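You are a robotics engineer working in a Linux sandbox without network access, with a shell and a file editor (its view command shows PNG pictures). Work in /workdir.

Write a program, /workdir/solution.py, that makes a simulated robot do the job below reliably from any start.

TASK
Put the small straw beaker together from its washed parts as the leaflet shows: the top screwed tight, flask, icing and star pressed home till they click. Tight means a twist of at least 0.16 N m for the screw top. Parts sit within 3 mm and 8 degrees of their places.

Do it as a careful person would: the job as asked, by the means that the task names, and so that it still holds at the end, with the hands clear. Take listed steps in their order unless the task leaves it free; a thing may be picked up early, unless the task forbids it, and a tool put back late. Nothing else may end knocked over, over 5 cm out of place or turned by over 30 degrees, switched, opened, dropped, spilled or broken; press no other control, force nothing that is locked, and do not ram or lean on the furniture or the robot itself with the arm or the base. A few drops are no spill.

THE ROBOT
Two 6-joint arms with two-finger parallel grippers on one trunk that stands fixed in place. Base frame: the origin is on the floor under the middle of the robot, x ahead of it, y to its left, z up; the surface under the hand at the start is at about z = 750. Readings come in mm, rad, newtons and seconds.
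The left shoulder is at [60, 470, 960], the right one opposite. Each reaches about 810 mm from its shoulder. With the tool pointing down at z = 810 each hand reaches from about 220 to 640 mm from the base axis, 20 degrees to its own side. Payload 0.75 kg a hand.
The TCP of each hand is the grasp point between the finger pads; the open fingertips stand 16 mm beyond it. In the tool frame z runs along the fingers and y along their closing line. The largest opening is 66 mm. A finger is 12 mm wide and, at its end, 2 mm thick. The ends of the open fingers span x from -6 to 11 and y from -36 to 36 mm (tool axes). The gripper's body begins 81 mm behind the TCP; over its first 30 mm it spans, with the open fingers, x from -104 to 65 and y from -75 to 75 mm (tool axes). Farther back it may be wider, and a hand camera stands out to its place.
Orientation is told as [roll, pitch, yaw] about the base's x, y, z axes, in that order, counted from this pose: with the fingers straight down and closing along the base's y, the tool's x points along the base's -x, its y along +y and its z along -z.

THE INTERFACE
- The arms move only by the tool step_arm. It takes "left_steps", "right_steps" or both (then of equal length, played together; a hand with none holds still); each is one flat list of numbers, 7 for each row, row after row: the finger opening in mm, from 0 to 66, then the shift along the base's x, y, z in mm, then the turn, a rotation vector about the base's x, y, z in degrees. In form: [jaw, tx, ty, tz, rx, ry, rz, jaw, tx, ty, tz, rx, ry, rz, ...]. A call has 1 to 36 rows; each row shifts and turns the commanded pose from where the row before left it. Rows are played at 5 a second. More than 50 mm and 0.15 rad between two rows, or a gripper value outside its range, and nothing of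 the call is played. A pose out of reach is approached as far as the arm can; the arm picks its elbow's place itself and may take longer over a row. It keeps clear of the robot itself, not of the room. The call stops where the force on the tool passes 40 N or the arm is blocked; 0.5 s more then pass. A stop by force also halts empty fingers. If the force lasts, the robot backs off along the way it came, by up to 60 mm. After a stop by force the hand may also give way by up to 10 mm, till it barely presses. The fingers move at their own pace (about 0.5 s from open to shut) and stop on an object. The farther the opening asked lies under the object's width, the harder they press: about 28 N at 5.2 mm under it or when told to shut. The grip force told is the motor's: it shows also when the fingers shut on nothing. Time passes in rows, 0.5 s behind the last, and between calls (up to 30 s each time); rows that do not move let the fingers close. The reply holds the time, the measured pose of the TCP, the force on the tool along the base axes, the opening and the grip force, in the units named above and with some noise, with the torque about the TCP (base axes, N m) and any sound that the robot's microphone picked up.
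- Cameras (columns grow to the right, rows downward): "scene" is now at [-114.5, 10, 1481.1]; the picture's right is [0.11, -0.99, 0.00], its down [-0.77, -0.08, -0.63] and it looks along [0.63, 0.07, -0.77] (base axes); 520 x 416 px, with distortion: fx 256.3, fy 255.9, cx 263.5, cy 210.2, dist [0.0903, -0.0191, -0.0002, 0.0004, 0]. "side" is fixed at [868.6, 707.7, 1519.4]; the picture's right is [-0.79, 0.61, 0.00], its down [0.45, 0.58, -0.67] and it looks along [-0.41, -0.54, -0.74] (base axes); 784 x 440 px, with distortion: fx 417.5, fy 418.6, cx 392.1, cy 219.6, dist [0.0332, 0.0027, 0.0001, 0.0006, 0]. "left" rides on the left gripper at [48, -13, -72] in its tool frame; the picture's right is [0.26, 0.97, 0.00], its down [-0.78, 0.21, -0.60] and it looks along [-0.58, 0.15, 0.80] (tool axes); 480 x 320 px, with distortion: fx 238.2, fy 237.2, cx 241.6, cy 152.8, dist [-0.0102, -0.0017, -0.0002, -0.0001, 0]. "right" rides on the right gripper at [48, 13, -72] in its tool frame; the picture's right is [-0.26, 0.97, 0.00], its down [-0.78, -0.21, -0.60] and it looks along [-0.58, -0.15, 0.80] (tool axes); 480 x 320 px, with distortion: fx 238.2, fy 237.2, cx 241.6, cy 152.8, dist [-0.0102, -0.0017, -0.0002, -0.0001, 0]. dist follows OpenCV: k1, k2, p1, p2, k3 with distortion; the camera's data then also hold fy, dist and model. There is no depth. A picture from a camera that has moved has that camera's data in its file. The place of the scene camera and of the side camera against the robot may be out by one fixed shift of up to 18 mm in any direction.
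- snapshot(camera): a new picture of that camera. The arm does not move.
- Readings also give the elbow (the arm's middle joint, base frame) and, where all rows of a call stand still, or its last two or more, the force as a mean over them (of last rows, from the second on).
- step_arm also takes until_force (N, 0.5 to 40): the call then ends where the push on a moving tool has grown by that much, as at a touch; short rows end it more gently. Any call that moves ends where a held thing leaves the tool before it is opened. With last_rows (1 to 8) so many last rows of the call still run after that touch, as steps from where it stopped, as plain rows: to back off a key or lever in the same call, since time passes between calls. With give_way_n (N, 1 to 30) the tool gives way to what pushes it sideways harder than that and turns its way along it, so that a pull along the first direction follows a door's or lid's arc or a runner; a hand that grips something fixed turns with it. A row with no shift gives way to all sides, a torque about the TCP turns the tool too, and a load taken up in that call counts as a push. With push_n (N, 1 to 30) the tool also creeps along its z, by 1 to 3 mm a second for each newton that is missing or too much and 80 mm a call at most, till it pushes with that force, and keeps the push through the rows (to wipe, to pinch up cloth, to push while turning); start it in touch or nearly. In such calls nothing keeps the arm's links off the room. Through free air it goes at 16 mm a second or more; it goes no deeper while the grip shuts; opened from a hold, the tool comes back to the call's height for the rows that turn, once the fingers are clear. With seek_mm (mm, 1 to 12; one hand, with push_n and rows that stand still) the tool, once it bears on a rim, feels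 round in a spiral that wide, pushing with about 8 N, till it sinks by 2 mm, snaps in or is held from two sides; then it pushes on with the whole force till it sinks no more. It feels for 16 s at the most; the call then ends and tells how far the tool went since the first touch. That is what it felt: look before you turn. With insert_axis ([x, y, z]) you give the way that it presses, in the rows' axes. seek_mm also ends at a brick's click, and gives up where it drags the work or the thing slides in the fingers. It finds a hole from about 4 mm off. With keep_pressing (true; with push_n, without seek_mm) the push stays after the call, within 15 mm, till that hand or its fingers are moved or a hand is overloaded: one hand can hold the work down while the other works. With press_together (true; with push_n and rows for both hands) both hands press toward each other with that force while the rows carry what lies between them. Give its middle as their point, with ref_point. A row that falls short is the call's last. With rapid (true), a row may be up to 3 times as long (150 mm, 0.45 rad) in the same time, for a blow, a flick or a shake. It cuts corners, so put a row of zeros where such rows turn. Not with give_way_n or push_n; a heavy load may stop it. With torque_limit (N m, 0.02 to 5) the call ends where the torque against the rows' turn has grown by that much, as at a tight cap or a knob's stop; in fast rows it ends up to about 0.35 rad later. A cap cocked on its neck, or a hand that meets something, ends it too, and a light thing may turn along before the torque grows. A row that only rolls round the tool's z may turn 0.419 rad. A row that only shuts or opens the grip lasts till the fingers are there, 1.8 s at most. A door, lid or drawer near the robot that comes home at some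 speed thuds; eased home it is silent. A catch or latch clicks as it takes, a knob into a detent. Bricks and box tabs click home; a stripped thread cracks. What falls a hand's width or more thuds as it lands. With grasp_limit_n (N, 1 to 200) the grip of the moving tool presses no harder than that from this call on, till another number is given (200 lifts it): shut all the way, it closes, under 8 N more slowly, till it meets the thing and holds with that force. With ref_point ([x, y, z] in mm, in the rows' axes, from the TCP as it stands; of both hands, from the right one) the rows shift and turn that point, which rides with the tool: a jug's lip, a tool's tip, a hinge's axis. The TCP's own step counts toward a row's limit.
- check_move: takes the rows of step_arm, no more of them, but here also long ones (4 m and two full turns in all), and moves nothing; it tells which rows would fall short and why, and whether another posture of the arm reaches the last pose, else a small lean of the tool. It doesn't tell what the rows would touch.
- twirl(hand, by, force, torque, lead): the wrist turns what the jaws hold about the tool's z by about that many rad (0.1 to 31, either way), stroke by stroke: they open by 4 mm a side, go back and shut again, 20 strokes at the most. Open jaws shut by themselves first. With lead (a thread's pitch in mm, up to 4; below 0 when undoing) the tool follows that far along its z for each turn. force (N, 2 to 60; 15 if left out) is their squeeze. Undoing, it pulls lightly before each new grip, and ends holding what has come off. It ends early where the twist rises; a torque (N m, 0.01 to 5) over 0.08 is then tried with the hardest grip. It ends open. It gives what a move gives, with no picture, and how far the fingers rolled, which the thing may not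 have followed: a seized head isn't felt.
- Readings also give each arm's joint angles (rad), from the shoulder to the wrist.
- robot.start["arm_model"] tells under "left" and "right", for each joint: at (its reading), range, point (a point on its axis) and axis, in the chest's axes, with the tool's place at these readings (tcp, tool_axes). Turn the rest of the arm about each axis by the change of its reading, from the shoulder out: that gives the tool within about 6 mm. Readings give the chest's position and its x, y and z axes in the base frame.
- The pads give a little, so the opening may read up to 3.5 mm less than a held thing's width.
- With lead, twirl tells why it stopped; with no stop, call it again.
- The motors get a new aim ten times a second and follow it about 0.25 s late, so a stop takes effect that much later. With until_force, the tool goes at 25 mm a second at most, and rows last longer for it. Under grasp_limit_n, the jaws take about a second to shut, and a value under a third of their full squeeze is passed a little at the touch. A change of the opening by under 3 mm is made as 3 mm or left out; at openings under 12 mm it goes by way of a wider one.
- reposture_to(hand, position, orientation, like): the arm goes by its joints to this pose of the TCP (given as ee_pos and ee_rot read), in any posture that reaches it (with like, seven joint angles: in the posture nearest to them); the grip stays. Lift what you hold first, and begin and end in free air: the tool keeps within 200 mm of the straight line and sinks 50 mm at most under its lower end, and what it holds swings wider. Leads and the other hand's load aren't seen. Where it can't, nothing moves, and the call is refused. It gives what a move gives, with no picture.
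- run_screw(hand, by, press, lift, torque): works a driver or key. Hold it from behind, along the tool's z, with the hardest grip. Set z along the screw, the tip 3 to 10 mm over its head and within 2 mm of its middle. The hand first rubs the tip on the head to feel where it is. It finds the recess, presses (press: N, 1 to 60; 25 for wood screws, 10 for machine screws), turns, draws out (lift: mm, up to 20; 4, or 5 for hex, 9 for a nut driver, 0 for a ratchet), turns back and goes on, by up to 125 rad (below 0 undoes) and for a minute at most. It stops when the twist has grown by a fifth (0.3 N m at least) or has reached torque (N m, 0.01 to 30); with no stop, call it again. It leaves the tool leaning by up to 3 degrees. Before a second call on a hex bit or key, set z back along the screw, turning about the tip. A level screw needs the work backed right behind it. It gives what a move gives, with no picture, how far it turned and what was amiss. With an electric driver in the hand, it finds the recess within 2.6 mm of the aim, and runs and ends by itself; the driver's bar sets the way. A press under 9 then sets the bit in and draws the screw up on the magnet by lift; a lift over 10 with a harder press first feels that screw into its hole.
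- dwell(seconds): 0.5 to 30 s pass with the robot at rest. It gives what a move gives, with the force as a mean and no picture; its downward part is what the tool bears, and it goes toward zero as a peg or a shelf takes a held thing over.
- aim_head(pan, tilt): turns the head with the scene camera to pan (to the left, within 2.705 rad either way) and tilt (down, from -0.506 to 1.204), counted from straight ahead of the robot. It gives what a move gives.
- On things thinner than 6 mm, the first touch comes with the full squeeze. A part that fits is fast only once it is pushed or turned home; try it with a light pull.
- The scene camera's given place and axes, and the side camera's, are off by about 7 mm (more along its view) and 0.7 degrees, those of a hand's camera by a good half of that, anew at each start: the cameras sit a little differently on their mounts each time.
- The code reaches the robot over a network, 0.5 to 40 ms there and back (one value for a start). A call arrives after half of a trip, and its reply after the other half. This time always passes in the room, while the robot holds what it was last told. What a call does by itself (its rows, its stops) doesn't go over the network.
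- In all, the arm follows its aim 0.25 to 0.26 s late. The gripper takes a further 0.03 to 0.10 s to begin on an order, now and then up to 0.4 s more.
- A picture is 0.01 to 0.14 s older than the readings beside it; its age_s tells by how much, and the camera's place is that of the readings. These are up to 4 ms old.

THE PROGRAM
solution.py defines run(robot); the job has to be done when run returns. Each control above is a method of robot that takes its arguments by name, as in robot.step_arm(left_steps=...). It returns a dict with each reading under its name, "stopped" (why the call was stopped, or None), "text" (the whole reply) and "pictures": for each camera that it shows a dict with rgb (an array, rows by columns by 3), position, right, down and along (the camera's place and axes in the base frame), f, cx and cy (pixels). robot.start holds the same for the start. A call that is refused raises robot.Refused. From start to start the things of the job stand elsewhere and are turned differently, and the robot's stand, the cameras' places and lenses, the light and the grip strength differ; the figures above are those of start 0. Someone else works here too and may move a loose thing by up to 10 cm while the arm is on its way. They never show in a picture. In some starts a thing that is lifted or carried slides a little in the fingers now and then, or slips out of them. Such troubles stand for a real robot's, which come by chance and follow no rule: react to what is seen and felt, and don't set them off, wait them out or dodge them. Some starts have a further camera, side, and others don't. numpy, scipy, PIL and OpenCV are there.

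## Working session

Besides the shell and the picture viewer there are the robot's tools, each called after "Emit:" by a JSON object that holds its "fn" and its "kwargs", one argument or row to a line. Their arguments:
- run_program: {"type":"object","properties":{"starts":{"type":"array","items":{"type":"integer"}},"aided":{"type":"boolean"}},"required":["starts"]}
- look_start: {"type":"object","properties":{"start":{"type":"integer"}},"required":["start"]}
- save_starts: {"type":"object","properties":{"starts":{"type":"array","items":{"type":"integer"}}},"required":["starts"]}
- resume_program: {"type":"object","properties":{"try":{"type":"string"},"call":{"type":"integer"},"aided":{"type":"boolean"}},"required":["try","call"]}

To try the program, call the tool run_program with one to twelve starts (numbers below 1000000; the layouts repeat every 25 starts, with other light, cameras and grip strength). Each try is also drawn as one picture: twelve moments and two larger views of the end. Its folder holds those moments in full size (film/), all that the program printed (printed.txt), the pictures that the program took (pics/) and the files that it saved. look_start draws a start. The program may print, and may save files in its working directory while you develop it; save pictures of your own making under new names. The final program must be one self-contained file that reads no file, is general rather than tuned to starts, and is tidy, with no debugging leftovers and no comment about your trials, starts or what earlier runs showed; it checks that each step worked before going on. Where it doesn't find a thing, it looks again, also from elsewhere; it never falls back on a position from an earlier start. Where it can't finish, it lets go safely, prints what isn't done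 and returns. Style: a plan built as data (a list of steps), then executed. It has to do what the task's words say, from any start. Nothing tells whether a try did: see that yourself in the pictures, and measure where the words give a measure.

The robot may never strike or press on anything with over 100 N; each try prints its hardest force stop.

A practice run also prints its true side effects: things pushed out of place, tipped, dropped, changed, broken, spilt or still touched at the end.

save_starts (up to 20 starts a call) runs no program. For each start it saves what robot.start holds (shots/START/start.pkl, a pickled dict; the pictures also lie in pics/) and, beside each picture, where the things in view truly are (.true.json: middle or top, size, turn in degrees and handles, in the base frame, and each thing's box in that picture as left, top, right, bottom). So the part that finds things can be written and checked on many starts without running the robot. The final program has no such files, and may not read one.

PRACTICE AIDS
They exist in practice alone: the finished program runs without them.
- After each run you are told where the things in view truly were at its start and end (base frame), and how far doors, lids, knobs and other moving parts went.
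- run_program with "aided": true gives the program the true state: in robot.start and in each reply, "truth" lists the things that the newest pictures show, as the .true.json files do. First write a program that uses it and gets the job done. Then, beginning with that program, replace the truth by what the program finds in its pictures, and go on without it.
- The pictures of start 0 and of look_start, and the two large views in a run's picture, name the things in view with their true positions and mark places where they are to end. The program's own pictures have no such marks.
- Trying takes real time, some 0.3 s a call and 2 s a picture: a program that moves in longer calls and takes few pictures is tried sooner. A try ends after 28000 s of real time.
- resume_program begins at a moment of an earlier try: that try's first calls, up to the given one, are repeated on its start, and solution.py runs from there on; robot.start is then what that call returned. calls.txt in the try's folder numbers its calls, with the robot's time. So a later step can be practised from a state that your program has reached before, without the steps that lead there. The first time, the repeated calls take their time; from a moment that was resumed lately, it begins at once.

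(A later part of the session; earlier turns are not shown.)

```bash
cd /workdir && sed -n 1,520p src/g_job.py
```

```text
# ---------------------------------------------------------------- the plan


@dataclass
class Step:
    """A part goes down onto another one, or onto the table.

    gate is its height over that one where the two meet, within how well it has to be aimed there, seat
    where it ends, leeway how much higher it may be seen, slides how far over the seat the fingers leave it.
    It has to point along the in_line parts. One that overhangs may tip over a brink, that far from the axis,
    till the next part holds it down. Squashed by more than that share, it is let go at the gate to spring open.
    One that is steadied is not pressed in the grip but from above, while the other hand holds the flask.
    """
    part: str
    onto: str = None
    gate: float = 0.0
    within: float = 0.45
    seat: float = 0.0
    leeway: float = 2.0
    slides: float = 0.0
    finish: str = None
    in_line: tuple = ()
    brink: float = 0.0
    squash: float = 1.0
    steadied: bool = False


@dataclass
class Alignment:
    """A part that is free to swing round the beaker's axis is checked against others, and brought in line with them."""
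    part: str
    in_line: tuple


PLAN = [
    Step("boot", leeway=6),
    Step("flask", "boot", gate=35.3, within=0.8, seat=5, finish="click"),
    Step("band", "flask", gate=108, seat=30.3, slides=70),
    Step("collar", "flask", gate=133, seat=110),
    Step("sieve", "flask", gate=134, within=0.6, seat=38.8, slides=13),
    Step("seal", "sieve", gate=101, seat=97.6, leeway=1.3, slides=2, finish="square"),
    Step("top", "seal", gate=4.8, within=0.6, seat=-18.4, slides=6, finish="screw"),
    Step("straw", "top", gate=39, seat=-67.5),
    Step("loop", "top", gate=39, seat=27.4, in_line=("collar",), brink=27, squash=0.12),
    Step("icing", "straw", gate=125, seat=100, finish="click"),
    Step("star", "straw", gate=139, seat=119, finish="click", in_line=("collar",), steadied=True),
    Alignment("collar", ("star",)),
    Alignment("loop", ("collar", "star")),
]
ATTEMPTS = 7


# ---------------------------------------------------------------- the table and what is on it

SURVEY = {  # x, y, z of the hand, and the heading and lean of its fingers in degrees
    "left": [(360, 140, 980, -60, 30), (240, 220, 1020, -20, 0), (470, 220, 980, 40, 30), (510, 300, 1020, 60, 0),
             (510, 540, 1020, -60, 0), (240, 620, 1020, -20, 0)],
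    "right": [(280, -60, 1020, 80, 0), (440, -140, 1020, -40, 0), (480, -140, 980, 40, 30), (510, -300, 1020, 60, 0),
              (240, -460, 980, 80, 30), (300, -360, 990, -10, 15)]}
STANDING = (6, 6, 1.0, 0.7 * DEG, 0.7 * DEG, 0.1 * DEG)
SEATED = (0.6, 0.6, 0.4, 0.2 * DEG, 0.2 * DEG, 4 * DEG)
FRESH = (3, 3, 4, 3 * DEG, 3 * DEG, 6 * DEG)
LESS_SURE = (7, 7, 7, 3, 3, 3)
BEAKER_BERTH = 165.0


def around(point, radius):
    return np.maximum(point[:2] - radius, WHOLE_TABLE[0]), np.minimum(point[:2] + radius, WHOLE_TABLE[1])


def reaches(spots):
    """How far the spots are from the nearer shoulder, and from the farther one."""
    return np.sort([np.linalg.norm((spots - SHOULDER[hand])[:, :2], axis=1) for hand in HANDS], axis=0)


def steadied(body, before):
    """The body's pose; a round one is spun back about its axis to how it was taken to lie before."""
    pose = body.pose
    if body.part.symmetry:
        return pose
    return frame(pose[:3, 3], swing(before[:3, 2], pose[:3, 2]) @ before[:3, :3])


class Bench:
    """Knows where the things are, looks at them and gets the arms about between them."""

    def __init__(self, robot):
        self.rig = Rig(robot)
        self.arms = list(self.rig.arms.values())
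        self.things, self.last_seen, self.built = {}, {}, {}
        self.rounds = itertools.count()

    def other(self, arm):
        return self.rig.arms[OTHER[arm.hand]]

    def free_arms(self):
        return [arm for arm in self.arms if arm.held is None and not arm.steadying]

    def clouds(self, *without):
        return [apply(body.pose, body.part.cloud) for name, body in self.things.items() if name not in without]

    def lose(self, name):
        self.last_seen[name] = self.things.pop(name).pose

    def park(self, arm):
        self.travel(arm, PARKED[arm.hand])

    def make_way(self, arm, *goals):
        """Parks the other arm if it is near any of the arm's goals."""
        other = self.other(arm)
        room = Room([other.cloud()])
        if other in self.free_arms() and min(room.gap(arm, goal, OPEN, arm.load) for goal in goals) < 18:
            self.park(other)

    def travel(self, arm, goal):
        if strain(goal) == np.inf:
            raise Setback(f"the {arm.hand} arm cannot reach there")
        if arm.astray:
            arm.settle()
        other, parking = self.other(arm), goal is PARKED[arm.hand]
        if not parking:
            self.make_way(arm, goal)
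        path = arm.route(goal, Room([*self.clouds(), other.cloud()]))
        if path is None and other in self.free_arms() and not parking:
            self.park(other)
            path = arm.route(goal, Room([*self.clouds(), other.cloud()]))
        if path is None:
            raise Setback(f"the {arm.hand} arm finds no free way")
        arm.follow([joints - JOINT_SAG for joints in path], pace=40 if arm.held is None else 30, rest=2)

    def look_round(self):
        """Views of the whole table; each further round takes them from somewhat different places."""
        varied = next(self.rounds)
        views, random = [], np.random.default_rng(varied)
        for arm in self.free_arms():
            arm.jaw = OPEN
            for station in SURVEY[arm.hand]:
                for attempt in range(30):
                    x, y, z, yaw, lean = station + random.normal(size=5) * [40, 40, 15, 35, 8] * (varied + attempt > 0)
                    joints = arm.solve(frame((x, y, z), tool_rotation(yaw * DEG, lean * DEG)))
                    if strain(joints) < np.inf and z > 960 and Room(self.clouds()).gap(arm, joints, OPEN) > 24:
                        self.travel(arm, joints)
                        views.append(self.rig.view(arm.hand))
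                        break
        return views

    def look_at(self, arm, point, elevation, distances=(180, 220, 270, 330), keep_clear=()):
        """Two views of a point, from different sides."""
        views, arm.jaw = [], OPEN
        if self.other(arm) in self.free_arms() and np.linalg.norm(self.other(arm).pose[:3, 3] - point) < 220:
            self.park(self.other(arm))
        room = Room([*self.clouds(), self.other(arm).cloud(), *keep_clear])
        for joints in two_vantages(arm, point, room, elevation, distances):
            self.travel(arm, joints)
            views.append(self.rig.view(arm.hand))
            views[-1].spread *= LESS_SURE
        return views

    def glance(self, arm):
        """A view from each hand as it stands; the given one's is the surer."""
        views = [self.rig.view(each.hand) for each in (arm, self.other(arm))]
        views[1].spread *= LESS_SURE
        return views

    def nearest_free_arm(self, point):
        return min(self.free_arms(), key=lambda arm: np.linalg.norm(SHOULDER[arm.hand] - point))

    def survey(self):
        """Looks over the whole table, finds the things and calibrates the arms on them."""
        for arm in self.arms:
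            arm.settle()
        views = []
        for _ in range(3):
            views += self.look_round()
            self.things = find_things(views)
            if len(self.things) == len(PARTS):
                break

    def board_at(self, pose):
        """The board and what lies on it, as they are once it has been moved to that pose."""
        board = inverse(self.things["board"].pose)
        poses = {name: board @ body.pose for name, body in self.things.items() if name not in self.built}
        return {name: Body(PARTS[name], pose @ own) for name, own in poses.items() if (np.abs(own[:2, 3]) < BOARD_HALF).all()}

    def follow_board(self, views):
        """Notes where the loose board has got to, if the views show that."""
        board, others = self.things.get("board"), self.things.values()
        still = fitted(views, board.anew(RACKED), others, (5, 3, 2)) if board else 1
        if still > 0.7:
            return
        guesses = [Body(board.part, shifted(board.pose, 12 * way)) for way in (0 * X, X, -X, Y, -Y)]
        guesses += filter(None, [len(views) > 2 and still < 0.3 and locate_board(views)])
        merits = [fitted(views, guess, others) - min(np.linalg.norm(guess.centre - board.centre) / 200, 0.1) for guess in guesses]
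        if max(merits) > max(still + 0.06, 0.5):
            self.things.update(self.board_at(guesses[np.argmax(merits)].pose))
            note(f"  board moved from {board.centre.round()} to {self.things['board'].centre.round()} true {DBG['truth'].get('board', {}).get('centre')}")  #dbg

    def identify(self, views, name, area):
        """Looks for a loose or racked part in the views, and notes where it is."""
        self.follow_board(views)
        racked = name in ON_BOARD and "board" in self.things and locate_racked(views, name, self.things)
        body = racked or locate(views, PARTS[name], self.things, area)
        if body:
            self.things[name] = body
        return body

    def look_for(self, name):
        """Looks for a part round where it was last, and then all over the table; tells whether it was found."""
        views = []
        if name in self.last_seen:
            point = apply(self.last_seen[name], PARTS[name].mesh.centre) * [1, 1, 0] + (TABLE + 20) * Z
            views = self.look_at(self.nearest_free_arm(point), point, 60, (280, 330, 380))
            if views and self.identify(views, name, around(point, 190)):
                return True
        for _ in range(2):
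            views += self.look_round()
            if self.identify(views, name, WHOLE_TABLE):
                return True
        return False

    def measure(self, views, bodies):
        matches = refine(views, bodies, [*self.things.values(), *(arm.held for arm in self.arms if arm.held)])
        sketch(self, views, matches, bodies)  #dbg
        return matches

    def measure_beaker(self, views, *fresh):
        """Measures the beaker as a whole, with parts just put on it and whatever the hands hold; again if it has shifted.

        Gives the share of the outline that was borne out for the beaker and for each of the parts.
        """
        before, held = dict(self.things), [arm.held for arm in self.arms]
        for _ in range(3):
            shift = (self.things["boot"].pose - before["boot"].pose)[:3, 3] * [1, 1, 0]
            self.things.update({name: Body(PARTS[name], shifted(before[name].pose, shift)) for name in (*self.built, *fresh)})
            for arm, body in zip(self.arms, held):
                arm.held = body and body.anew(HELD)
            seen = self.fit_beaker(views, fresh)
            if np.linalg.norm(self.things["boot"].x[:2]) < 3:
                break
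        return seen

    def fit_beaker(self, views, fresh):
        before = self.things["boot"].pose
        for view in views:
            view.x[:] = 0
        boot = Body(PARTS["boot"], frame(before[:3, 3] * [1, 1, 0] + TABLE * Z), STANDING)
        stand = inverse(frame(before[:3, 3], swing(Z, before[:3, 2])))
        for name in fresh:
            self.things[name] = Body(PARTS[name], stand @ self.things[name].pose, FRESH, base=boot)
        for name, height in self.built.items():
            seat = frame(height * Z, turn(heading(self.things[name].pose[:, 0]) * Z))
            self.things[name] = Body(PARTS[name], seat, SEATED, base=boot)
        self.things["boot"] = boot
        beaker = [self.things[name] for name in self.built]
        others = [*(arm.held for arm in self.arms if arm.held), *(self.things[name] for name in fresh)]
        matches = self.measure(views, [*others, *beaker])
        return {"beaker": support(matches, *beaker or others),
                **{body.part.name: support(matches, body) for body in [*beaker, *others]}}

    def trace_beaker(self, views):
        """Searches the views for the beaker within a hand's width of where it stood; tells whether it is there."""
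        before, random = dict(self.things), np.random.default_rng(0)
        foot = before["boot"].pose[:3, 3] * [1, 1, 0] + TABLE * Z
        known = {name: body for name, body in before.items() if name not in self.built}
        known.update({arm.hand: arm.held for arm in self.arms if arm.held})
        terms = []
        for name in [name for name in ("boot", "flask", "band", "collar", "top", "icing") if name in self.built]:
            points = random.permutation(apply(before[name].pose, PARTS[name].sparse) - foot)[:40]
            terms.append(([Evidence(view, PARTS[name], known.values()) for view in views], points, np.ones(len(points))))
        boot = locate(views, PARTS["boot"], known, around(foot, 130)) if len(terms) == 1 else None
        stand = boot.pose if boot else sweep(terms, (*(foot[:2] - 130), -np.pi / 2), (*(foot[:2] + 130), np.pi / 2))
        self.things.update({name: Body(PARTS[name], stand @ frame(-foot) @ before[name].pose) for name in self.built})
        agreed = self.measure_beaker(views)["beaker"]
        note(f"  traced beaker to {self.things['boot'].pose[:3, 3].round()} from {foot.round()} {agreed:.2f}")  #dbg
        if agreed < 0.5:
            self.things = before
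        return agreed >= 0.5

    def check_beaker(self, views, least=0.45):
        """Measures the beaker; if it is not where it was, looks for it farther afield and has the step taken anew."""
        before, held = dict(self.things), [arm.held for arm in self.arms]
        seen = self.measure_beaker(views)
        if seen["beaker"] >= least:
            return seen
        self.things, point = before, before["boot"].pose[:3, 3] + 50 * Z
        for arm, body in zip(self.arms, held):
            arm.held = body
        found = self.trace_beaker(views)
        for arm in self.free_arms():
            found = found or self.trace_beaker(self.look_at(arm, point, 40, (300, 350, 400)))
        for arm, body in zip(self.arms, held):
            arm.held = body
        raise Setback("the beaker has been moved" if found else "the beaker is not seen standing")

    def look_before(self, arm, name):
        """Measures the part before the hand, or looks for it nearby; gives it, or None if it is not in view."""
        views, seen = [self.rig.view(arm.hand)], self.things[name].anew(LOOSE)
        agreed = support(self.measure(views, [seen]), seen)
        unmoved = agreed > 0.38 and np.linalg.norm(seen.x[:2]) < 4
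        if not (unmoved and name in ON_BOARD):
            self.follow_board(views)
        if unmoved or agreed > 0.55:
            self.things[name] = Body(seen.part, steadied(seen, seen.home))
            return seen
        self.lose(name)
        return self.identify(views, name, around(seen.centre, 130))

    def look_in_hand(self, arm, views=()):
        """Measures how the part sits in the fingers, where it may have swivelled, slid or given way."""
        views, held, pad = views or [self.rig.view(arm.hand)], arm.held, arm.hold.grip.pad
        squashes = {held.x[6], 0.08, 0.16, 0.24} if held.part.soft else {0}
        best = (-1, None)
        slips = itertools.product(range(-36, 37, 12), (0, 5, -4, 10, -9))
        for swivel, slide in sorted(slips, key=lambda slip: abs(slip[0]) + 2 * abs(slip[1])):
            moved = frame(pad + slide * Z, turn(swivel * DEG * Y)) @ frame(-pad) @ held.pose
            for squash in squashes:
                guess = Body(held.part, moved, HELD, arm.hand, squash)
                merit = support(refine(views, [guess], []), guess) - abs(swivel) / 300
                best = max(best, (merit, guess), key=lambda pair: pair[0])
            if best[0] > 0.75 - abs(swivel) / 300:
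                break
        arm.held = best[1].anew(HELD)
        if support(self.measure(views, [arm.held]), arm.held) < 0.3:
            arm.held = held
            if abs(arm.posture.width - arm.hold.grip.width) > 6 or arm.posture.width < 1:
                raise Slip(f"the {held.part.name} is not in the fingers", arm)

    def free_spots(self, name, room, xs, ys):
        """Points on the table with their distances from other things, where that is more than room."""
        spots = np.array([(x, y, TABLE) for x in range(*xs, 10) for y in range(*ys, 10)])
        gaps = cKDTree(Room(self.clouds(name)).points[:, :2]).query(spots[:, :2])[0]
        return spots[gaps > room], gaps[gaps > room]

    def building_spots(self):
        """Free spots that both hands reach, best first, as (cost, point)."""
        spots, gaps = self.free_spots("boot", 46, (300, 460), (-160, 220))
        near, far = reaches(spots)
        costs = (np.maximum(100 - gaps, 0) / 18) ** 2 + (np.maximum(far - 530, 0) / 28) ** 2
        return [(costs[k], spots[k]) for k in np.argsort(costs) if near[k] < 550]

    def spare_poses(self, part):
        """Ways to lay a part on a free spot, with costs: to the left, in the middle, to the right, or where both hands reach."""
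        spots, gaps = self.free_spots(part.name, part.mesh.radius + 15, (300, 560), (-300, 560))
        if self.built:
            away = np.linalg.norm(spots - self.things["boot"].pose[:3, 3], axis=1) > BEAKER_BERTH
            spots, gaps = spots[away], gaps[away]
        cramped = np.maximum(part.mesh.radius + 70 - gaps, 0)
        costs = [8 * cramped + np.linalg.norm(spots[:, :2] - (400, 280 * side), axis=1) for side in (1, 0, -1)]
        costs.append(cramped + reaches(spots)[1])
        return [(8 * (tilt in part.perches), shifted(resting(part, tilt, yaw * DEG, part.drop), spots[k]))
                for k in {cost.argmin() for cost in costs if len(cost)}
                for tilt in part.rests + part.perches for yaw in range(0, 360, 30)]


# ---------------------------------------------------------------- handling the parts

HOVER = 16.0
PINCH, SLIDE, SEAL_BORE, BESIDE, PUSHED = 4.7, 1.0, 16.9, 5.0, 17.6
HOPS = 4
ASKEW = 10 * DEG
SCREWING_HEIGHT, PITCH, TIGHT = 30.0, 3.0, 0.28
STROKES, ROLL_RANGE = 7, 2.65
STEADYING = [Grip(height, 52, 12, 40) for height in (80, 86)]
AWKWARD = 14.0
BOARD_DRAW = 30.0
COCKED = 17 * DEG
IN_LINE, LONGEST_SWING = 4.5 * DEG, 14 * DEG


class Job(Bench):
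    """Carries out the steps of the plan."""

    def __init__(self, robot):
        super().__init__(robot)
        self.tight, self.presses, self.board_drawn, self.setback, self.silent = False, 0, False, None, []

    def places(self, step):
        """The poses that the step's part may end in, with their costs, and how high it has to come in."""
        if step.onto is None:
            return [(cost, frame(spot, turn(yaw * DEG * Z))) for cost, spot in self.building_spots()[:3]
                    for yaw in range(0, 360, 20)], 40
        onto = self.things[step.onto].pose
        seat = apply(onto, step.gate * Z) + (step.seat + step.slides - step.gate) * Z
        peak = max(apply(self.things[name].pose, PARTS[name].mesh.vertices)[:, 2].max() for name in self.built)
        if step.part == "collar":
            yaws = [(abs(off) / 8, (line + off) * DEG) for line in (0, 180) for off in (0, -15, 15, -30, 30)]
        elif step.in_line:
            handles = heading(self.things[step.in_line[0]].pose[:, 0])
            handles += dbg_yaw(step)  #dbg
            yaws = [(abs(off) / 2.5, handles + (line + off) * DEG) for line in (0, 180) for off in (0, -15, 15, -30, 30)]
        else:
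            yaws = [(0, yaw * DEG) for yaw in range(0, 360, 10)]
        return [(cost, frame(seat, turn(yaw * Z))) for cost, yaw in yaws], peak - seat[2] + HOVER

    def stopovers(self, name, places=None, rise=0):
        """Poses on the table from which a part can be taken again, to one of the places if given, with what that costs."""
        part, others = PARTS[name], self.clouds(name)
        placing = placer(part, places, rise, others) if places else lambda arm, hold: (0, None)
        moves, found = {}, []
        for cost, pose in self.spare_poses(part):
            lie = tuple(apply(pose, [0 * X, 100 * Z, 100 * X * bool(part.symmetry)]).round().ravel())
            if lie not in moves:
                moves[lie] = best_grasp(self.arms, Body(part, pose), part.grips, others, placing)
            found += [(cost + moves[lie].cost, pose)] if moves[lie] else []
        return found

    def shift(self, name, stopovers, *without, brushing=0.0):
        """The best grasp that takes a part to one of the stopovers, or None; brushing counts the things that much less tall."""
        body = self.things[name]
        others = [cloud - brushing * (cloud - TABLE) * Z for cloud in self.clouds(name, *without)]
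        grips = [*body.part.grips, *body.part.shifting]
        move = best_grasp(self.arms, body, grips, others, placer(body.part, stopovers, 30, others), upright=0)
        return move and replace(move, stopovers=stopovers)

    def draw_board_aside(self, step, stopovers):
        """Once in the job, slides the board a little by its post if that lets a hand at the step's part; tells whether it did."""
        if "board" not in self.things or self.board_drawn:
            return False
        before, board = dict(self.things), self.things["board"]
        move = best_grasp(self.arms, board, board.part.shifting, self.clouds("board"), upright=0)
        for angle in (180, 135, 225, 90, 270, 0) if move else ():
            way = turn(angle * DEG * Z) @ X
            moved = self.board_at(shifted(board.pose, BOARD_DRAW * way))
            self.things.update(moved)
            cloud = apply(moved["board"].pose, board.part.cloud)
            helps = Room(self.clouds(*moved)).tree.query(cloud)[0].min() > 8 and self.shift(step.part, stopovers)
            self.things.update(before)
            if helps:
                break
        else:
            return False
        arm, self.board_drawn = move.arm, True
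        note(f"pick board {arm.hand} cost {move.cost:.1f} lean {move.hold.lean} way {way.round(1)}")  #dbg
        arm.jaw = OPEN
        self.travel(arm, arm.solve(backed_off(board.pose @ inverse(move.hold.pose), 60)))
        self.follow_board([self.rig.view(arm.hand)])
        self.close_on(arm, self.things["board"].pose @ inverse(move.hold.pose), move)
        held = inverse(arm.pose) @ self.things["board"].pose
        arm.glide(shifted(arm.pose, BOARD_DRAW * way), way, move.hold.grip.pad, within=3, pace=6, feel=15)
        drawn = (arm.pose @ held - self.things["board"].pose)[:3, 3] * [1, 1, 0]
        self.things.update(self.board_at(shifted(self.things["board"].pose, drawn)))
        arm.set_jaw(OPEN)
        arm.back_away()
        self.follow_board(self.glance(arm))
        return True

    def choose_move(self, step):
        """The grasp for the step's part: straight to its place or, failing a good one, to a better lie on the table.

        If there is neither, a part or the board is got out of its way, or at last a grasp with less room to spare is taken.
        """
        body, others = self.things[step.part], self.clouds(step.part)
        places, rise = self.places(step)
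        move = best_grasp(self.arms, body, body.part.grips, others, placer(body.part, places, rise, others))
        if move and move.cost < AWKWARD:
            return move
        stopovers = self.stopovers(step.part, places, rise)
        detour = self.shift(step.part, stopovers)
        if detour or move:
            return detour if move is None or detour and detour.cost < move.cost - 2 else move
        loose = [name for name, thing in self.things.items() if thing.part.grips and name not in (step.part, *self.built)]
        for name in sorted(loose, key=lambda name: np.linalg.norm(self.things[name].centre - body.centre))[:3]:
            if self.shift(step.part, stopovers, name):
                away = [(cost, pose) for cost, pose in self.stopovers(name) if np.linalg.norm(pose[:3, 3] - body.centre) > 220]
                move = self.shift(name, away)
                if move:
                    return move
        if self.draw_board_aside(step, stopovers):
            return self.choose_move(step)
        for brushing in (0.08, 0.16):
            move = self.shift(step.part, stopovers, brushing=brushing)
            if move:
                return move
        self.lose(step.part)
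        raise Setback(f"no hand can take the {step.part} to its place")

    def approach(self, step):
        """Brings a hand before the part to be taken next and measures it there; gives the move and the pose to shut in."""
        for _ in range(4):
            move = self.choose_move(step)
            arm, name = move.arm, move.part.name
            before = self.things[name].pose
            tool = before @ inverse(move.hold.pose)
            note(f"pick {name} {arm.hand} cost {move.cost:.1f} direct {not move.stopovers} lean {move.hold.lean} open {move.opening} tool z {tool[:3, 2].round(2)} q {np.degrees(arm.solve(tool)).round()}")  #dbg
            self.make_way(arm, arm.solve(tool))
            arm.jaw = OPEN
            self.travel(arm, arm.solve(backed_off(tool, 60)))
            seen = self.look_before(arm, name)
            if seen:
                now = steadied(seen, before) @ inverse(move.hold.pose)
                if np.linalg.norm((now - tool)[:3, 3]) < 15 and np.linalg.norm(twist_between(tool, now)) < 0.25:
                    return move, now
            elif not self.look_for(name):
                break
        raise Setback(f"the {step.part} is not found where it was seen")

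    def close_on(self, arm, tool, move):
        """Goes the last stretch to a grasp and shuts the fingers."""
        grip, way = move.hold.grip, way_in(tool)
        arm.jaw = move.opening
        arm.glide(backed_off(tool, grip.depth + 14), way, grip.pad, within=0.9)
        if arm.glide(tool, way, grip.pad, within=1.2, pace=6) > 3:
            raise Setback("the fingers met something on their way")
        if grip.thin and apply(tool, grip.pad)[2] < TABLE + BOARD_THICKNESS + 8:
            arm.glide(shifted(tool, -6 * Z), -Z, grip.pad, within=1.5, pace=1.5, feel=3)
        arm.set_jaw(0, grip.squeeze)
        note(f" shut {arm.posture.width} force {self.rig.reading[arm.hand + '_gripper_force']} at {arm.miss(tool, grip.pad, way)[:2]}")  #dbg
        if not max(0.65 * grip.width - 2, 0.8) < arm.posture.width < grip.width + 6:
            raise Setback("the fingers missed")

    def widen_gap(self, arm, astride, pad):
        """Has one finger push the seal against its peg as the jaws close, which doubles the gap on the other side."""
        outward = astride[:3, 1]
        beside, arm.jaw = shifted(astride, BESIDE * outward - Z), 61
        arm.glide(shifted(beside, 10 * Z), -Z, pad, within=1.2)
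        arm.glide(beside, -Z, pad, within=1.5, pace=5)
        arm.set_jaw(2 * (BESIDE - arm.miss(beside, pad, -Z)[1] @ outward + PUSHED), 4)
        note(f" pushed w {arm.posture.width} of {arm.jaw:.1f} miss {arm.miss(beside, pad, -Z)[0]:.1f} {arm.miss(beside, pad, -Z)[1].round(1)}")  #dbg
```

```bash
cd /workdir && sed -n 520,1073p src/g_job.py | cut -c1-200 | head -c 29000
```

```text
        note(f" pushed w {arm.posture.width} of {arm.jaw:.1f} miss {arm.miss(beside, pad, -Z)[0]:.1f} {arm.miss(beside, pad, -Z)[1].round(1)}")  #dbg
        peek(self, arm.hand, 'pushed')  #dbg
        arm.set_jaw(61)
        arm.glide(shifted(arm.pose, 12 * Z), Z, pad, within=3, pace=8)

    def look_at_seal(self, arm):
        """Measures the seal before the hand, lying level or cocked; gives its pose."""
        views, before = [self.rig.view(arm.hand)], self.things["seal"]
        fits = [before.anew(LOOSE), before.anew(UNSETTLED)]
        merits = [support(self.measure(views, [body]), body) - doubt for body, doubt in zip(fits, (0, 0.08))]
        if max(merits) < 0.4:
            raise Setback("the seal is not where it was seen")
        self.things["seal"] = Body(before.part, steadied(fits[np.argmax(merits)], before.pose))
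        if askew(self.things["seal"]):
            raise Setback("the seal lies askew")
        return self.things["seal"].pose

    def slide_into_gap(self, arm, goal, pad):
        """Sets the inner fingertip down on the peg's edge and slides it outward till it sinks; tells whether it did."""
        outward = unit(goal[:3, 1] * [1, 1, 0])
        landing = shifted(goal, -SLIDE * outward)
        arm.glide(shifted(landing, 4.5 * Z), -Z, pad, within=0.6, pace=2)
        arm.glide(landing, -Z, pad, within=1.2, pace=1.5, feel=3.5)
        for pulls in range(16):
            ahead, aside, _ = arm.miss(goal, pad, -Z)
            note(f"   slide ahead {ahead:.1f} out {-aside @ outward:.1f} side {np.cross(aside, outward)[2]:.1f} push {arm.force[2] - arm.drag:.1f} pull {arm.force @ outward:.1f}")  #dbg
            if ahead < 0.7 or aside @ outward < -2:
                break
            arm.nudge(pad, 1.2 * outward - 0.5 * Z * (arm.force[2] < arm.drag + 1.5))
        arm.nudge(pad, -0.5 * pulls * outward)
        for _ in range(4):
            ahead, aside, _ = arm.miss(goal, pad, -Z)
            note(f"   sink ahead {ahead:.1f} out {-aside @ outward:.1f} side {np.cross(aside, outward)[2]:.1f} push {arm.force[2] - arm.drag:.1f} pull {arm.force @ outward:.1f}")  #dbg
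            if ahead < 0.3:
                break
            arm.nudge(pad, -0.8 * Z)
        return ahead < 1.0

    def pinch(self, arm, tool, move):
        """Takes the seal by the top of its wall, with the corner of one fingertip inside it."""
        grip, wall = move.hold.grip, apply(inverse(move.hold.pose), move.hold.grip.pad) - PINCH * Z
        self.things["seal"] = Body(move.part, tool @ move.hold.pose)
        rotation = swing(self.things["seal"].pose[:3, 2], Z) @ tool[:3, :3]
        outward, seal = rotation[:, 1], self.look_at_seal(arm)
        deep = frame(-rotation @ grip.pad, rotation)
        if abs(seal[2, 3] - TABLE - ON_BOARD["seal"][2, 3]) < 3 and angle_between(seal[:3, 2], Z) < 4 * DEG:
            self.widen_gap(arm, shifted(deep, apply(seal, wall * Z)), grip.pad)
        arm.jaw = 9
        for _ in range(2):
            arm.glide(shifted(deep, apply(seal, wall) + 7 * Z), -Z, grip.pad, within=1.2)
            seal = self.look_at_seal(arm)
            goal = shifted(deep, apply(seal, wall) + (arm.posture.width / 2 + SEAL_BORE - grip.closing) * outward)
            sunk = self.slide_into_gap(arm, goal, grip.pad)
            note(f" pinch attempt {arm.miss(goal, grip.pad, -Z)[0]:.1f} out {-arm.miss(goal, grip.pad, -Z)[1] @ outward:.1f} w {arm.posture.width}"); peek(self, arm.hand, 'pinch')  #dbg
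            if sunk:
                arm.set_jaw(0)
                note(f" pinched {arm.posture.width} at {arm.miss(goal, grip.pad, -Z)[:2]}")  #dbg
                break
            arm.glide(shifted(goal, 9 * Z), Z, grip.pad, within=2, pace=4)
        if not 1 < arm.posture.width < 5:
            raise Setback("the fingers missed")

    def pick(self, step):
        """Takes up the step's part, or one that is in its way; gives the move."""
        move, tool = self.approach(step)
        arm, part = move.arm, move.part
        (self.pinch if move.hold.grip.corner else self.close_on)(arm, tool, move)
        arm.held, arm.hold = Body(part, inverse(arm.pose) @ self.things.pop(part.name).pose, HELD, arm.hand), move.hold
        self.lift(arm)
        self.rig.clicks = self.presses = 0
        self.look_in_hand(arm)
        return move

    def lift(self, arm):
        """Raises the held part straight up till it is off whatever it stands on or in; slowly if that is the beaker."""
        own, others = apply(arm.held_pose, arm.held.part.cloud), Room(self.clouds()).points
        within = cKDTree(own[:, :2]).query(others[:, :2], distance_upper_bound=8)[0] < 8
        height = np.clip(others[within, 2].max(initial=0) - own[:, 2].min() + 9, 14, 130)
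        if self.built and np.linalg.norm((arm.held_pose - self.things["boot"].pose)[:2, 3]) < 8:
            arm.glide(shifted(arm.pose, height * Z), Z, arm.held.pose[:3, 3], within=1.5, pace=3, feel=18)
        else:
            arm.glide(shifted(arm.pose, height * Z), Z, arm.hold.grip.pad, within=4, pace=10, feel=18)
        arm.follow([arm.raised(arm.aim, 30)], pace=15, rest=1)

    def choose_place(self, arm, places, rise, margin=-2):
        hold = Hold(arm.hold.grip, arm.held.pose)
        return best_place(arm, arm.held.part, hold, places, rise, Room(self.clouds()), margin)[1]

    def set_down(self, arm, places=()):
        """Puts what the hand holds on the table: in the best of the places, or else anywhere free."""
        place = self.choose_place(arm, places, 30)
        if place is None:
            place = self.choose_place(arm, self.spare_poses(arm.held.part), 30, -12)
        if place is None:
            raise Setback(f"the {arm.held.part.name} cannot be laid down as it is held")
        self.travel(arm, arm.solve(shifted(place, 45 * Z) @ inverse(arm.held.pose)))
        self.look_in_hand(arm)
        arm.glide(shifted(place, -1.5 * Z) @ inverse(arm.held.pose), -Z, arm.hold.grip.pad, within=3, pace=12, feel=5)
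        self.let_go(arm, apply(arm.pose, arm.load)[:, 2].min() - TABLE)

    def let_go(self, arm, slides=0.0):
        """Opens the fingers where the part is and backs away from it."""
        body = Body(arm.held.part, shifted(arm.held_pose, -slides * Z))
        self.things[body.part.name], arm.held = body, None
        extras = (5,) if arm.hold.grip.corner else (5, 8, 14, 24)
        arm.set_jaw(best_opening(arm, arm.joints, arm.hold.grip.width, Room(self.clouds()), extras)[0])
        arm.back_away()

    def line_up(self, arm, step):
        """Measures the held part and the beaker together, from two sides with the free hand's camera."""
        onto = self.things[step.onto].pose
        lowered = arm.cloud() - (arm.held_pose[2, 3] - onto[2, 3] - step.seat - step.slides) * Z
        views = self.look_at(self.other(arm), apply(onto, step.gate * Z) + 8 * Z, 26, keep_clear=[lowered])
        views.append(self.rig.view(arm.hand))
        held, seen = arm.held, self.check_beaker(views)
        for chosen in (views[-1:], views[:-1]):
            if seen[step.part] < 0.55:
                arm.held = held
                self.look_in_hand(arm, chosen)
                seen = self.measure_beaker(views)
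        if seen[step.part] < 0.4:
            self.set_down(arm)
            raise Setback(f"the {step.part} could not be made out in the fingers")

    def work_down(self, arm, seated):
        """Lowers a part that is through its gate; where it catches, eases it up and tries a little to the side."""
        foot, aside = arm.held.pose[:3, 3], np.zeros(3)
        for hop in range(HOPS):
            left = arm.glide(shifted(seated, aside - Z), -Z, foot, within=2.5, pace=3.5, feel=3.5)
            note(f" hop attempt {hop}: {left:.1f}")  #dbg
            if left < 6 or hop == HOPS - 1:
                return
            peek(self, self.other(arm).hand, 'hop')  #dbg
            aside, drag = turn(2.4 * hop * Z) @ X, arm.drag
            arm.glide(shifted(seated, aside + (left + 1.5) * Z), Z, foot, within=1.2, pace=2)
            arm.way, arm.drag = -Z, drag

    def insert(self, arm, step):
        """Brings the held part over the beaker and lowers it to its seat; gives the tool's pose for that."""
        places, rise = self.places(step)
        for over in (14, 0):
            place = self.choose_place(arm, places, rise + over - 14)
            if place is not None:
                break
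        else:
            self.set_down(arm, self.stopovers(step.part, places, rise))
            raise Setback(f"the {step.part} sat too badly in the fingers")
        self.travel(arm, arm.solve(shifted(place, (rise + over + 1) * Z) @ inverse(arm.held.pose)))
        arm.glide(shifted(place, rise * Z) @ inverse(arm.held.pose), -Z, arm.held.pose[:3, 3], within=2)
        for _ in range(4):
            self.line_up(arm, step)
            places, rise = self.places(step)
            place = min((pose for _, pose in places), key=lambda pose: angle_between(pose[:3, 0], place[:3, 0]))
            if not step.in_line:
                place = frame(place[:3, 3], swing(arm.held_pose[:3, 2], Z) @ arm.held_pose[:3, :3])
            foot, seated = arm.held.pose[:3, 3], place @ inverse(arm.held.pose)
            if np.linalg.norm(twist_between(arm.pose, seated)) > ASKEW:
                self.travel(arm, arm.solve(shifted(seated, rise * Z)))
                arm.glide(shifted(seated, rise * Z), -Z, foot, within=2)
                continue
            gate = apply(self.things[step.onto].pose, step.gate * Z)[2]
            if arm.hold.grip.closing:
                seated = shifted(seated, max(gate + 1.5 - apply(seated, hand_corners(0))[:, 2].min(), 0) * Z)
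            if arm.held.x[6] > step.squash:
                seated = shifted(seated, (step.gate - step.seat) * Z)
            travel = max(gate - apply(seated, foot)[2], 0)
            seated = shifted(seated, dbg_offset(step))  #dbg
            arm.glide(shifted(seated, (travel + 3) * Z), -Z, foot, within=step.within, pace=10)
            arm.glide(shifted(seated, max(travel - 4, 0) * Z), -Z, foot, within=0.7 if step.slides else 1.5, pace=2, feel=5)
            left = arm.miss(seated, foot, -Z)[0]
            note(f" {step.part} attempt: {left:.1f} of {travel:.1f} left; {arm.miss(seated, foot, -Z)[1].round(1)}")  #dbg
            if left < max(travel - 2.5, 2):
                if travel > 8:
                    self.work_down(arm, seated)
                return seated
            peek(self, self.other(arm).hand, 'in')  #dbg
            arm.glide(shifted(seated, (rise + 10) * Z), Z, foot, within=3, pace=8, feel=20)
            arm.glide(shifted(seated, rise * Z), -Z, foot, within=2)
        self.set_down(arm)
        raise Setback(f"the {step.part} did not go onto the {step.onto}")

    def put_on(self, step):
        """Gets the step's part from wherever it is into its place, and lets go of it."""
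        arm = next((arm for arm in self.arms if arm.held), None)
        if arm and arm.held.part.name != step.part:
            self.set_down(arm)
            raise Setback("another part was still in the hand")
        for _ in range(4):
            if not (arm and arm.held):
                move = self.pick(step)
                arm = move.arm
                if move.stopovers:
                    self.set_down(arm, move.stopovers)
        if arm.held is None:
            raise Setback(f"the {step.part} still lies badly")
        if step.onto is None:
            self.set_down(arm, self.places(step)[0])
            return self.inspect(step, [self.rig.view(arm.hand)])
        seated = self.insert(arm, step)
        if step.finish == "click" and not step.steadied:
            arm.press(seated, arm.held.pose[:3, 3], 26)
        self.let_go(arm, step.slides if step.finish != "screw" else 0)
        return self.inspect(step, self.glance(arm))

    # ---- checking and finishing

    def out_of_line(self, step):
        """How far the part is turned from each of those that it has to be in line with."""
        own, *others = (heading(self.things[name].pose[:, 0]) for name in (step.part, *step.in_line))
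        return wrap(own - np.array(others), np.pi)

    def misfit(self, step):
        """How far the part is over its seat and off its axis, and by how many degrees it leans."""
        own = self.things[step.part].pose
        onto = self.things[step.onto].pose if step.onto else frame(own[:3, 3] * [1, 1, 0] + TABLE * Z)
        pose = inverse(onto) @ own
        level = min(step.gate - step.seat, PARTS[step.part].mesh.vertices[:, 2].max())
        return pose[2, 3] - step.seat, np.hypot(*apply(pose, level * Z)[:2]), angle_between(pose[:3, 2], Z) / DEG

    def threaded(self, step):
        """Whether the part is on the beaker's axis, if perhaps not yet all the way down."""
        if step.part not in self.things:
            return False
        high, off, lean = self.misfit(step)
        if step.onto is None:
            spots, own = self.building_spots(), self.things[step.part].pose[:3, 3]
            return lean < 5 and any(cost < spots[0][0] + 0.5 and np.linalg.norm(spot - own) < 14 for cost, spot in spots)
        scope = 1.7 if step.finish == "square" else 1
        return -7 < high < step.gate - step.seat + 2 and off < 4.5 * scope and lean < 14 * scope

    def felt_home(self, step):
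        """Whether the part has been heard to click or felt to be tight."""
        return {"click": self.rig.clicks > 0, "screw": self.tight}.get(step.finish, False)

    def seated(self, step):
        """Whether the part is seen on its seat; the more surely it was pressed there, the more is put down to the cameras."""
        high, off, lean = self.misfit(step)
        leeway = step.leeway * (1 + 0.35 * (2 if self.felt_home(step) else min(self.presses, 2)))
        level = lean < 5 or step.brink > 0
        return self.threaded(step) and high - step.brink * np.sin(lean * DEG) < leeway and off < 1.3 * leeway and level

    def inspect(self, step, views):
        """Measures where the step's part is on the beaker; looks closer and longer if it is not plainly seated."""
        before = dict(self.things)
        seen = self.measure_beaker(views, step.part)
        note(f"misfit {step.part} {np.round(self.misfit(step), 1)} support {seen[step.part]:.2f}")  #dbg
        unscrewed = step.finish == "screw" and not self.tight
        if seen[step.part] < 0.55 or not (self.threaded(step) if unscrewed else self.seated(step)):
            self.things = before
            self.lose(step.part)
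            if not self.find_on_beaker(step):
                raise Setback(f"the {step.part} is not seen in its place")

    def find_on_beaker(self, step):
        """Looks for a part at all heights over its seat, and for a flat one also cocked; tells whether it was found."""
        def seat():
            point = apply(self.things[step.onto].pose, step.seat * Z) if step.onto else last[:3, 3]
            return frame(point, turn(heading(last[:, 0]) * Z))

        part, last, tried = PARTS[step.part], self.last_seen.get(step.part, np.eye(4)), []
        heights, tall = np.arange(0, step.gate - step.seat + 6, 8), part.mesh.vertices[:, 2].max()
        leans = [0 * X, Y, -Y, X, -X] if tall < 6 else [0 * X]
        point, clouds = apply(seat(), tall * Z), [apply(seat(), part.sparse + high * Z) for high in heights]
        views = self.look_at(self.nearest_free_arm(point), point, 26, keep_clear=clouds)
        if step.onto:
            self.check_beaker(views, 0.3)
        before, lowest = self.things, seat()
        for lean, high in itertools.product(leans, heights):
            self.things = {**before, step.part: Body(part, lowest @ frame(high * Z, turn(COCKED * lean)))}
            agreed = self.measure_beaker(views, step.part)[step.part]
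            tried.append((agreed + 0.08 * (self.presses > 0 and self.seated(step)), self.things))
            if tried[-1][0] > 0.7:
                break
        agreed, things = max(tried, key=lambda entry: entry[0])
        self.things = things; note(f"misfit {step.part} {np.round(self.misfit(step), 1)} closer look {agreed:.2f}")  #dbg
        self.things = things if agreed > 0.4 else before
        return agreed > 0.4

    def search(self, step):
        """Finds a lost part again: on the beaker first if it was lost over it, and else on the table first."""
        ways = [lambda: self.look_for(step.part), lambda: step.onto and self.find_on_beaker(step)]
        if step.onto and np.linalg.norm((self.last_seen.get(step.part, 0) - self.things[step.onto].pose)[:2, 3]) < 30:
            ways.reverse()
        if not any(way() for way in ways):
            raise Setback(f"the {step.part} is nowhere to be seen")

    def press_on(self, step, move):
        """From just over the part, sets the fingertips on its crown and presses."""
        arm, crown, before = move.arm, move.hold.grip, self.things[step.part].pose
        self.measure_beaker(self.glance(arm), step.part)
        tool = frame(self.things[step.part].pose[:3, 3], swing(before[:3, 2], Z) @ before[:3, :3]) @ inverse(move.hold.pose)
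        seated = shifted(tool, -(self.misfit(step)[0] + 3) * Z)
        arm.jaw = crown.width
        arm.glide(shifted(tool, 14 * Z), -Z, crown.pad, within=1)
        arm.glide(shifted(seated, -2 * Z), -Z, crown.pad, within=1.2, pace=5)
        peek(self, OTHER[arm.hand], 'crown')  #dbg
        arm.press(seated, crown.pad, 30 if step.finish == "click" else min(5 + 7 * self.presses, 20))
        self.presses += 1
        arm.glide(shifted(tool, 20 * Z), Z, crown.pad, within=3, pace=8, feel=20)
        arm.jaw = OPEN
        arm.follow([arm.raised(arm.aim, 35)], pace=15, rest=2)

    def press_home(self, step):
        """Presses the part down from above; high on the beaker, with the other hand holding the flask if it can."""
        body, options = self.things[step.part], []
        for move in filter(None, (best_grasp([arm], body, [body.part.crown], self.clouds(step.part)) for arm in self.arms)):
            way = [move.arm.solve(shifted(body.pose @ inverse(move.hold.pose), height * Z)) for height in (45, 20, -5)]
            if max(map(strain, way)) < np.inf:
                steadying = self.steadying_grasp(move.arm, way) if step.onto == "straw" else None
                options.append((move.cost + (steadying.cost if steadying else 100), move, way[0], steadying))
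        if not options:
            raise Setback(f"no hand can press on the {step.part}")
        _, move, start, steadying = min(options, key=lambda option: option[0])
        note(f"pick press {move.arm.hand} cost {move.cost:.1f} lean {move.hold.lean} steadied {bool(steadying)}")  #dbg
        if steadying:
            with self.flask_held(steadying, start, step.part):
                self.press_on(step, move)
        else:
            move.arm.jaw = OPEN
            self.travel(move.arm, start)
            self.press_on(step, move)
        return move.arm

    def square_up(self, step):
        """Shuts the fingers round the seal and the flange under it, one way and across, to centre the one on the other."""
        seat = apply(self.things[step.onto].pose, step.seat * Z)
        arm, first = min(itertools.product(self.arms, np.arange(0, 360, 15) * DEG), key=lambda way: sum(
            strain(way[0].solve(frame(seat + 40 * Z, tool_rotation(way[1] + across)))) for across in (0, np.pi / 2)))
        for yaw in (first, first + np.pi / 2):
            rotation = tool_rotation(yaw)
            arm.jaw = OPEN
            self.travel(arm, arm.solve(frame(seat + 55 * Z, rotation)))
            self.measure_beaker(self.glance(arm), step.part)
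            seat = apply(self.things[step.onto].pose, step.seat * Z)
            tool = frame(seat - rotation @ [FINGER_MIDDLE, 0, FINGER_TIP - 3], rotation)
            arm.jaw = 60
            arm.glide(shifted(tool, 12 * Z), -Z, within=1.5)
            arm.glide(tool, -Z, within=1.2, pace=5)
            arm.set_jaw(0, 6)
            peek(self, OTHER[arm.hand], 'sq'); note(f"square {arm.posture.width}")  #dbg
            arm.set_jaw(54)
            arm.back_away()
        self.things[step.part] = Body(PARTS[step.part], frame(seat))
        self.presses += 1
        return arm

    def stroke(self, arm, step):
        """Takes a new grip on the top and turns it as far as the wrist goes or till it is tight; tells whether it is."""
        with contextlib.suppress(Shortfall):
            arm.follow([np.r_[arm.aim[:5], ROLL_RANGE * SIDE[arm.hand]]], rest=1)
        friction = np.mean([arm.roll(0.04) for _ in range(5)][1:])
        self.measure_beaker(self.glance(arm), step.part)
        tool = frame(apply(self.things[step.part].pose, SCREWING_HEIGHT * Z), swing(arm.pose[:3, 2], -Z) @ arm.pose[:3, :3])
        arm.glide(shifted(tool, 20 * Z), -Z, within=0.8)
        if arm.glide(tool, -Z, within=0.7, pace=6) > 6:
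            raise Setback("the fingers met something on their way")
        arm.set_jaw(0)
        if abs(arm.posture.width - PARTS[step.part].grips[0].width) > 4:
            raise Setback("the fingers missed")
        arm.nudge(np.zeros(3), np.zeros(3), push=-2 * Z)
        twists, tight = [0.7 * TIGHT], False
        longest = 0.085 if self.misfit(step)[0] > 1.1 * PITCH else 0.04
        with contextlib.suppress(Shortfall):
            while not tight and arm.aim[5] * SIDE[arm.hand] > -ROLL_RANGE:
                twists.append(arm.roll(min((TIGHT + 0.06 - twists[-1]) / 4, longest), PITCH) - friction)
                tight = twists[-1] > TIGHT or min(twists[-14:]) > 0.75 * TIGHT
        note(f"twirled {tight} friction {friction:.2f} w {arm.posture.width} miss {arm.miss(tool, np.zeros(3), -Z)[0]:.1f} {arm.miss(tool, np.zeros(3), -Z)[1].round(1)} F {arm.force} twists {' '.join(
        arm.set_jaw(OPEN)
        arm.glide(shifted(arm.pose, 30 * Z), Z, within=3, pace=8, feel=20)
        return tight

    def steadying_grasp(self, turner, postures):
        """The best way for the turner's fellow to hold the flask, clear of the turner in those postures; or None."""
        others = [*self.clouds("flask"), *(turner.cloud(joints) for joints in postures)]
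        return best_grasp([self.other(turner)], self.things["flask"], STEADYING, others)

    @contextlib.contextmanager
    def flask_held(self, move, start, *fresh):
        """Holds the flask by that grasp for a while, once the other arm has been brought to its start."""
        holder, flask = move.arm, self.things["flask"].pose
        note(f"screw holder {holder.hand} cost {move.cost:.1f} z {(flask @ inverse(move.hold.pose))[:3, 2].round(2)} open {move.opening}")  #dbg
        holder.jaw = self.other(holder).jaw = OPEN
        self.travel(holder, holder.solve(backed_off(flask @ inverse(move.hold.pose), 70)))
        holder.steadying = True
        self.travel(self.other(holder), start)
        self.measure_beaker(self.glance(holder), *fresh)
        self.close_on(holder, steadied(self.things["flask"], flask) @ inverse(move.hold.pose), move)
        yield
        holder.set_jaw(OPEN)
        holder.steadying = False
        holder.back_away()

    def screw(self, step):
        """One hand steadies the flask while the other, upright over the top, turns it till it is tight in two grips running."""
        top, options = self.things[step.part], []
        for turner in self.arms:
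            tools = [frame(apply(top.pose, SCREWING_HEIGHT * Z), tool_rotation(yaw * DEG)) for yaw in range(0, 360, 10)]
            tool = min(tools, key=lambda tool: strain(turner.solve(tool)))
            if strain(turner.solve(shifted(tool, 50 * Z))) < np.inf:
                move = self.steadying_grasp(turner, turner.solve(tool) + np.linspace(-3, 3, 9)[:, None] * np.eye(6)[5])
                if move:
                    options.append((move.cost + strain(turner.solve(tool)), turner, tool, move))
        if not options:
            raise Setback("the hands cannot get at the top and the flask together")
        _, turner, tool, move = min(options, key=lambda option: option[0])
        with self.flask_held(move, turner.solve(shifted(tool, 50 * Z)), step.part):
            strokes = (self.stroke(turner, step) for _ in range(STROKES))
            self.tight = any(first and second for first, second in itertools.pairwise(strokes))
            turner.back_away()
        return turner

    def look_over(self, step):
        """Measures the finished beaker from two sides, wherever the step's parts may have swung to."""
        point, names = self.things["top"].centre, (step.part, *step.in_line)
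        views = self.look_at(self.nearest_free_arm(point), point, 40, (220, 270, 330))
        self.check_beaker(views)
        for name in names:
            guesses = [Body(PARTS[name], self.things[name].pose @ frame(rotation=turn(angle * Z)), SEATED)
                       for angle in np.arange(0, PARTS[name].symmetry - 0.1, 15 * DEG)]
            self.things[name] = max(guesses, key=lambda guess: fitted(views, guess, self.things.values()))
        faintest = min(names, key=(seen := self.measure_beaker(views)).get)
        if seen[faintest] < 0.4:
            raise Setback(f"the {faintest} is not seen on the beaker")
        note(f"misfit line {step.part} {(self.out_of_line(step) / DEG).round(1)} " + " ".join(f"{n} {heading(self.things[n].pose[:, 0]) / DEG:.1f}/{DBG['truth'].get(n, {}).get('yaw')}" for n in ('coll

    def in_line_pose(self, step):
        """The step's part as it is once it has been swung towards the others, as far as goes in one grip."""
        angle = np.clip(-self.out_of_line(step).mean(), -LONGEST_SWING, LONGEST_SWING)
        return self.things[step.part].pose @ frame(rotation=turn(angle * Z))

    def swinging_grasps(self, step):
        """For each hand that can get there wide open, its best grasp on the place where the part's end belongs; best first."""
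        def opened(arm, hold):
            tool = body.pose @ inverse(hold.pose)
            gap = min(room.gap(arm, arm.solve(backed_off(tool, distance)), OPEN) for distance in (0, 20, 60))
            return 8 / gap if gap > 1.5 else np.inf, None

        body, room = Body(PARTS[step.part], self.in_line_pose(step)), Room(self.clouds())
        moves = [best_grasp([arm], body, body.part.ends, self.clouds(step.part), opened, upright=0) for arm in self.arms]
        return sorted((replace(move, opening=OPEN) for move in moves if move), key=lambda move: move.cost)

    def swing_round(self, step, move):
        """Shuts the fingers gently where the part's end belongs, which swings it round to there."""
        arm, pose = move.arm, self.in_line_pose(step)
        note(f"pick swing {step.part} {arm.hand} cost {move.cost:.1f} lean {move.hold.lean} spin {move.hold.spin} at {move.hold.grip.height} {move.hold.grip.aside}")  #dbg
        self.close_on(arm, pose @ inverse(move.hold.pose), move)
        peek(self, OTHER[arm.hand], 'swing'); peek(self, arm.hand, 'swing')  #dbg
        self.things[step.part] = Body(move.part, pose)
        arm.set_jaw(OPEN)
        arm.back_away()

    def bring_in_line(self, step, stuck):
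        """Swings a part towards the others; if it seems stuck to the flask, with the other hand holding that."""
        moves = self.swinging_grasps(step)
        if not moves:
            raise Setback(f"no hand can turn the {step.part}")
        ways = [[move.arm.solve(backed_off(self.in_line_pose(step) @ inverse(move.hold.pose), distance))
                 for distance in (60, 30, 0)] for move in moves]
        for move, way in zip(moves, ways) if stuck else ():
            steadying = self.steadying_grasp(move.arm, way)
            if steadying:
                with self.flask_held(steadying, way[0]):
                    self.swing_round(step, move)
                return
        arm = moves[0].arm
        arm.jaw = OPEN
        self.travel(arm, ways[0][0])
        self.measure_beaker(self.glance(arm))
        self.swing_round(step, moves[0])

    def align(self, step):
        """One go at an alignment; ends with the part seen in line."""
        before = np.inf
        for swings_left in (3, 2, 1, 0):
            self.look_over(step)
            off = np.abs(self.out_of_line(step)).max()
            if off < IN_LINE:
                return
            if swings_left:
                self.bring_in_line(step, stuck=off > 0.7 * before)
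                before = off
        raise Setback(f"the {step.part} is out of line")

    def done(self, step):
        return self.seated(step) and (step.finish not in ("click", "screw") or self.felt_home(step) or self.presses > 2)

    def carry_out(self, step):
        """One go at a step, from wherever its part is now; ends with the part checked in its place."""
        if not self.things:
            self.survey()
            save_state(self, "surveyed")  #dbg
        if step.part not in self.things and not any(arm.held for arm in self.arms):
            self.search(step)
        if not self.threaded(step) or self.presses > 2 and not self.seated(step
```

```bash
cd /workdir && sed -n 520,1073p src/g_job.py | cut -c1-200 | tail -c +29001
```

```text
):
            self.put_on(step)
        if self.threaded(step) and not self.done(step) and step.onto:
            arm = {"screw": self.screw, "square": self.square_up}.get(step.finish, self.press_home)(step)
            self.inspect(step, self.glance(arm))
        if not self.done(step):
            raise Setback(f"the {step.part} is not home")
        if step.finish == "click" and not self.rig.clicks:
            self.silent.append(step.part)
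        self.built[step.part] = self.built.get(step.onto, 0) + step.seat

    def recover(self, setback):
        """Gets the hands out of whatever they were in the middle of."""
        for arm in self.arms:
            arm.steadying = False
            if arm.held and (isinstance(setback, Slip) and setback.arm is arm or arm.posture.width < 0.8):
                self.last_seen[arm.held.part.name] = arm.held_pose
                arm.held = None
        for arm in sorted(self.arms, key=lambda arm: arm.pose[2, 2]):
            if Room(self.clouds()).gap(arm, arm.joints, arm.posture.width, arm.load) < 15:
                if arm.held:
                    self.lift(arm)
                else:
                    arm.set_jaw(min(arm.posture.width + 12, OPEN))
                    arm.back_away()
            arm.settle()

    def achieve(self, step):
        """Takes the step, again if need be; tells whether it was done."""
        for _ in range(ATTEMPTS):
            try:
                if self.setback:
                    setback, self.setback = self.setback, None
                    self.recover(setback)
                (self.align if isinstance(step, Alignment) else self.carry_out)(step)
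                return True
            except (Setback, np.linalg.LinAlgError) as setback:
                print(f"{step.part}: {setback}")
                note(f"SETBACK {step.part}: {setback}"); save_state(self, f"setback{DBG['calls']}")  #dbg
                self.setback = setback
        return False

    def withdraw(self):
        """Lays down whatever is still held and takes the hands away."""
        for arm in self.arms:
            try:
                if arm.held:
                    self.set_down(arm)
                arm.jaw = arm.jaw if arm.held else OPEN
                self.park(arm)
            except Setback as setback:
                print(f"the {arm.hand} hand stays where it is: {setback}")


def run(robot):
    job = Job(robot)
    left = list(itertools.dropwhile(job.achieve, PLAN))
    job.withdraw()
    names = [f"making the {name} click" for name in job.silent]
    names += [f"{'lining up' if isinstance(step, Alignment) else 'fitting'} the {step.part}" for step in left]
    print("Not done: " + ", ".join(names) if names else "The beaker is put together.")
```

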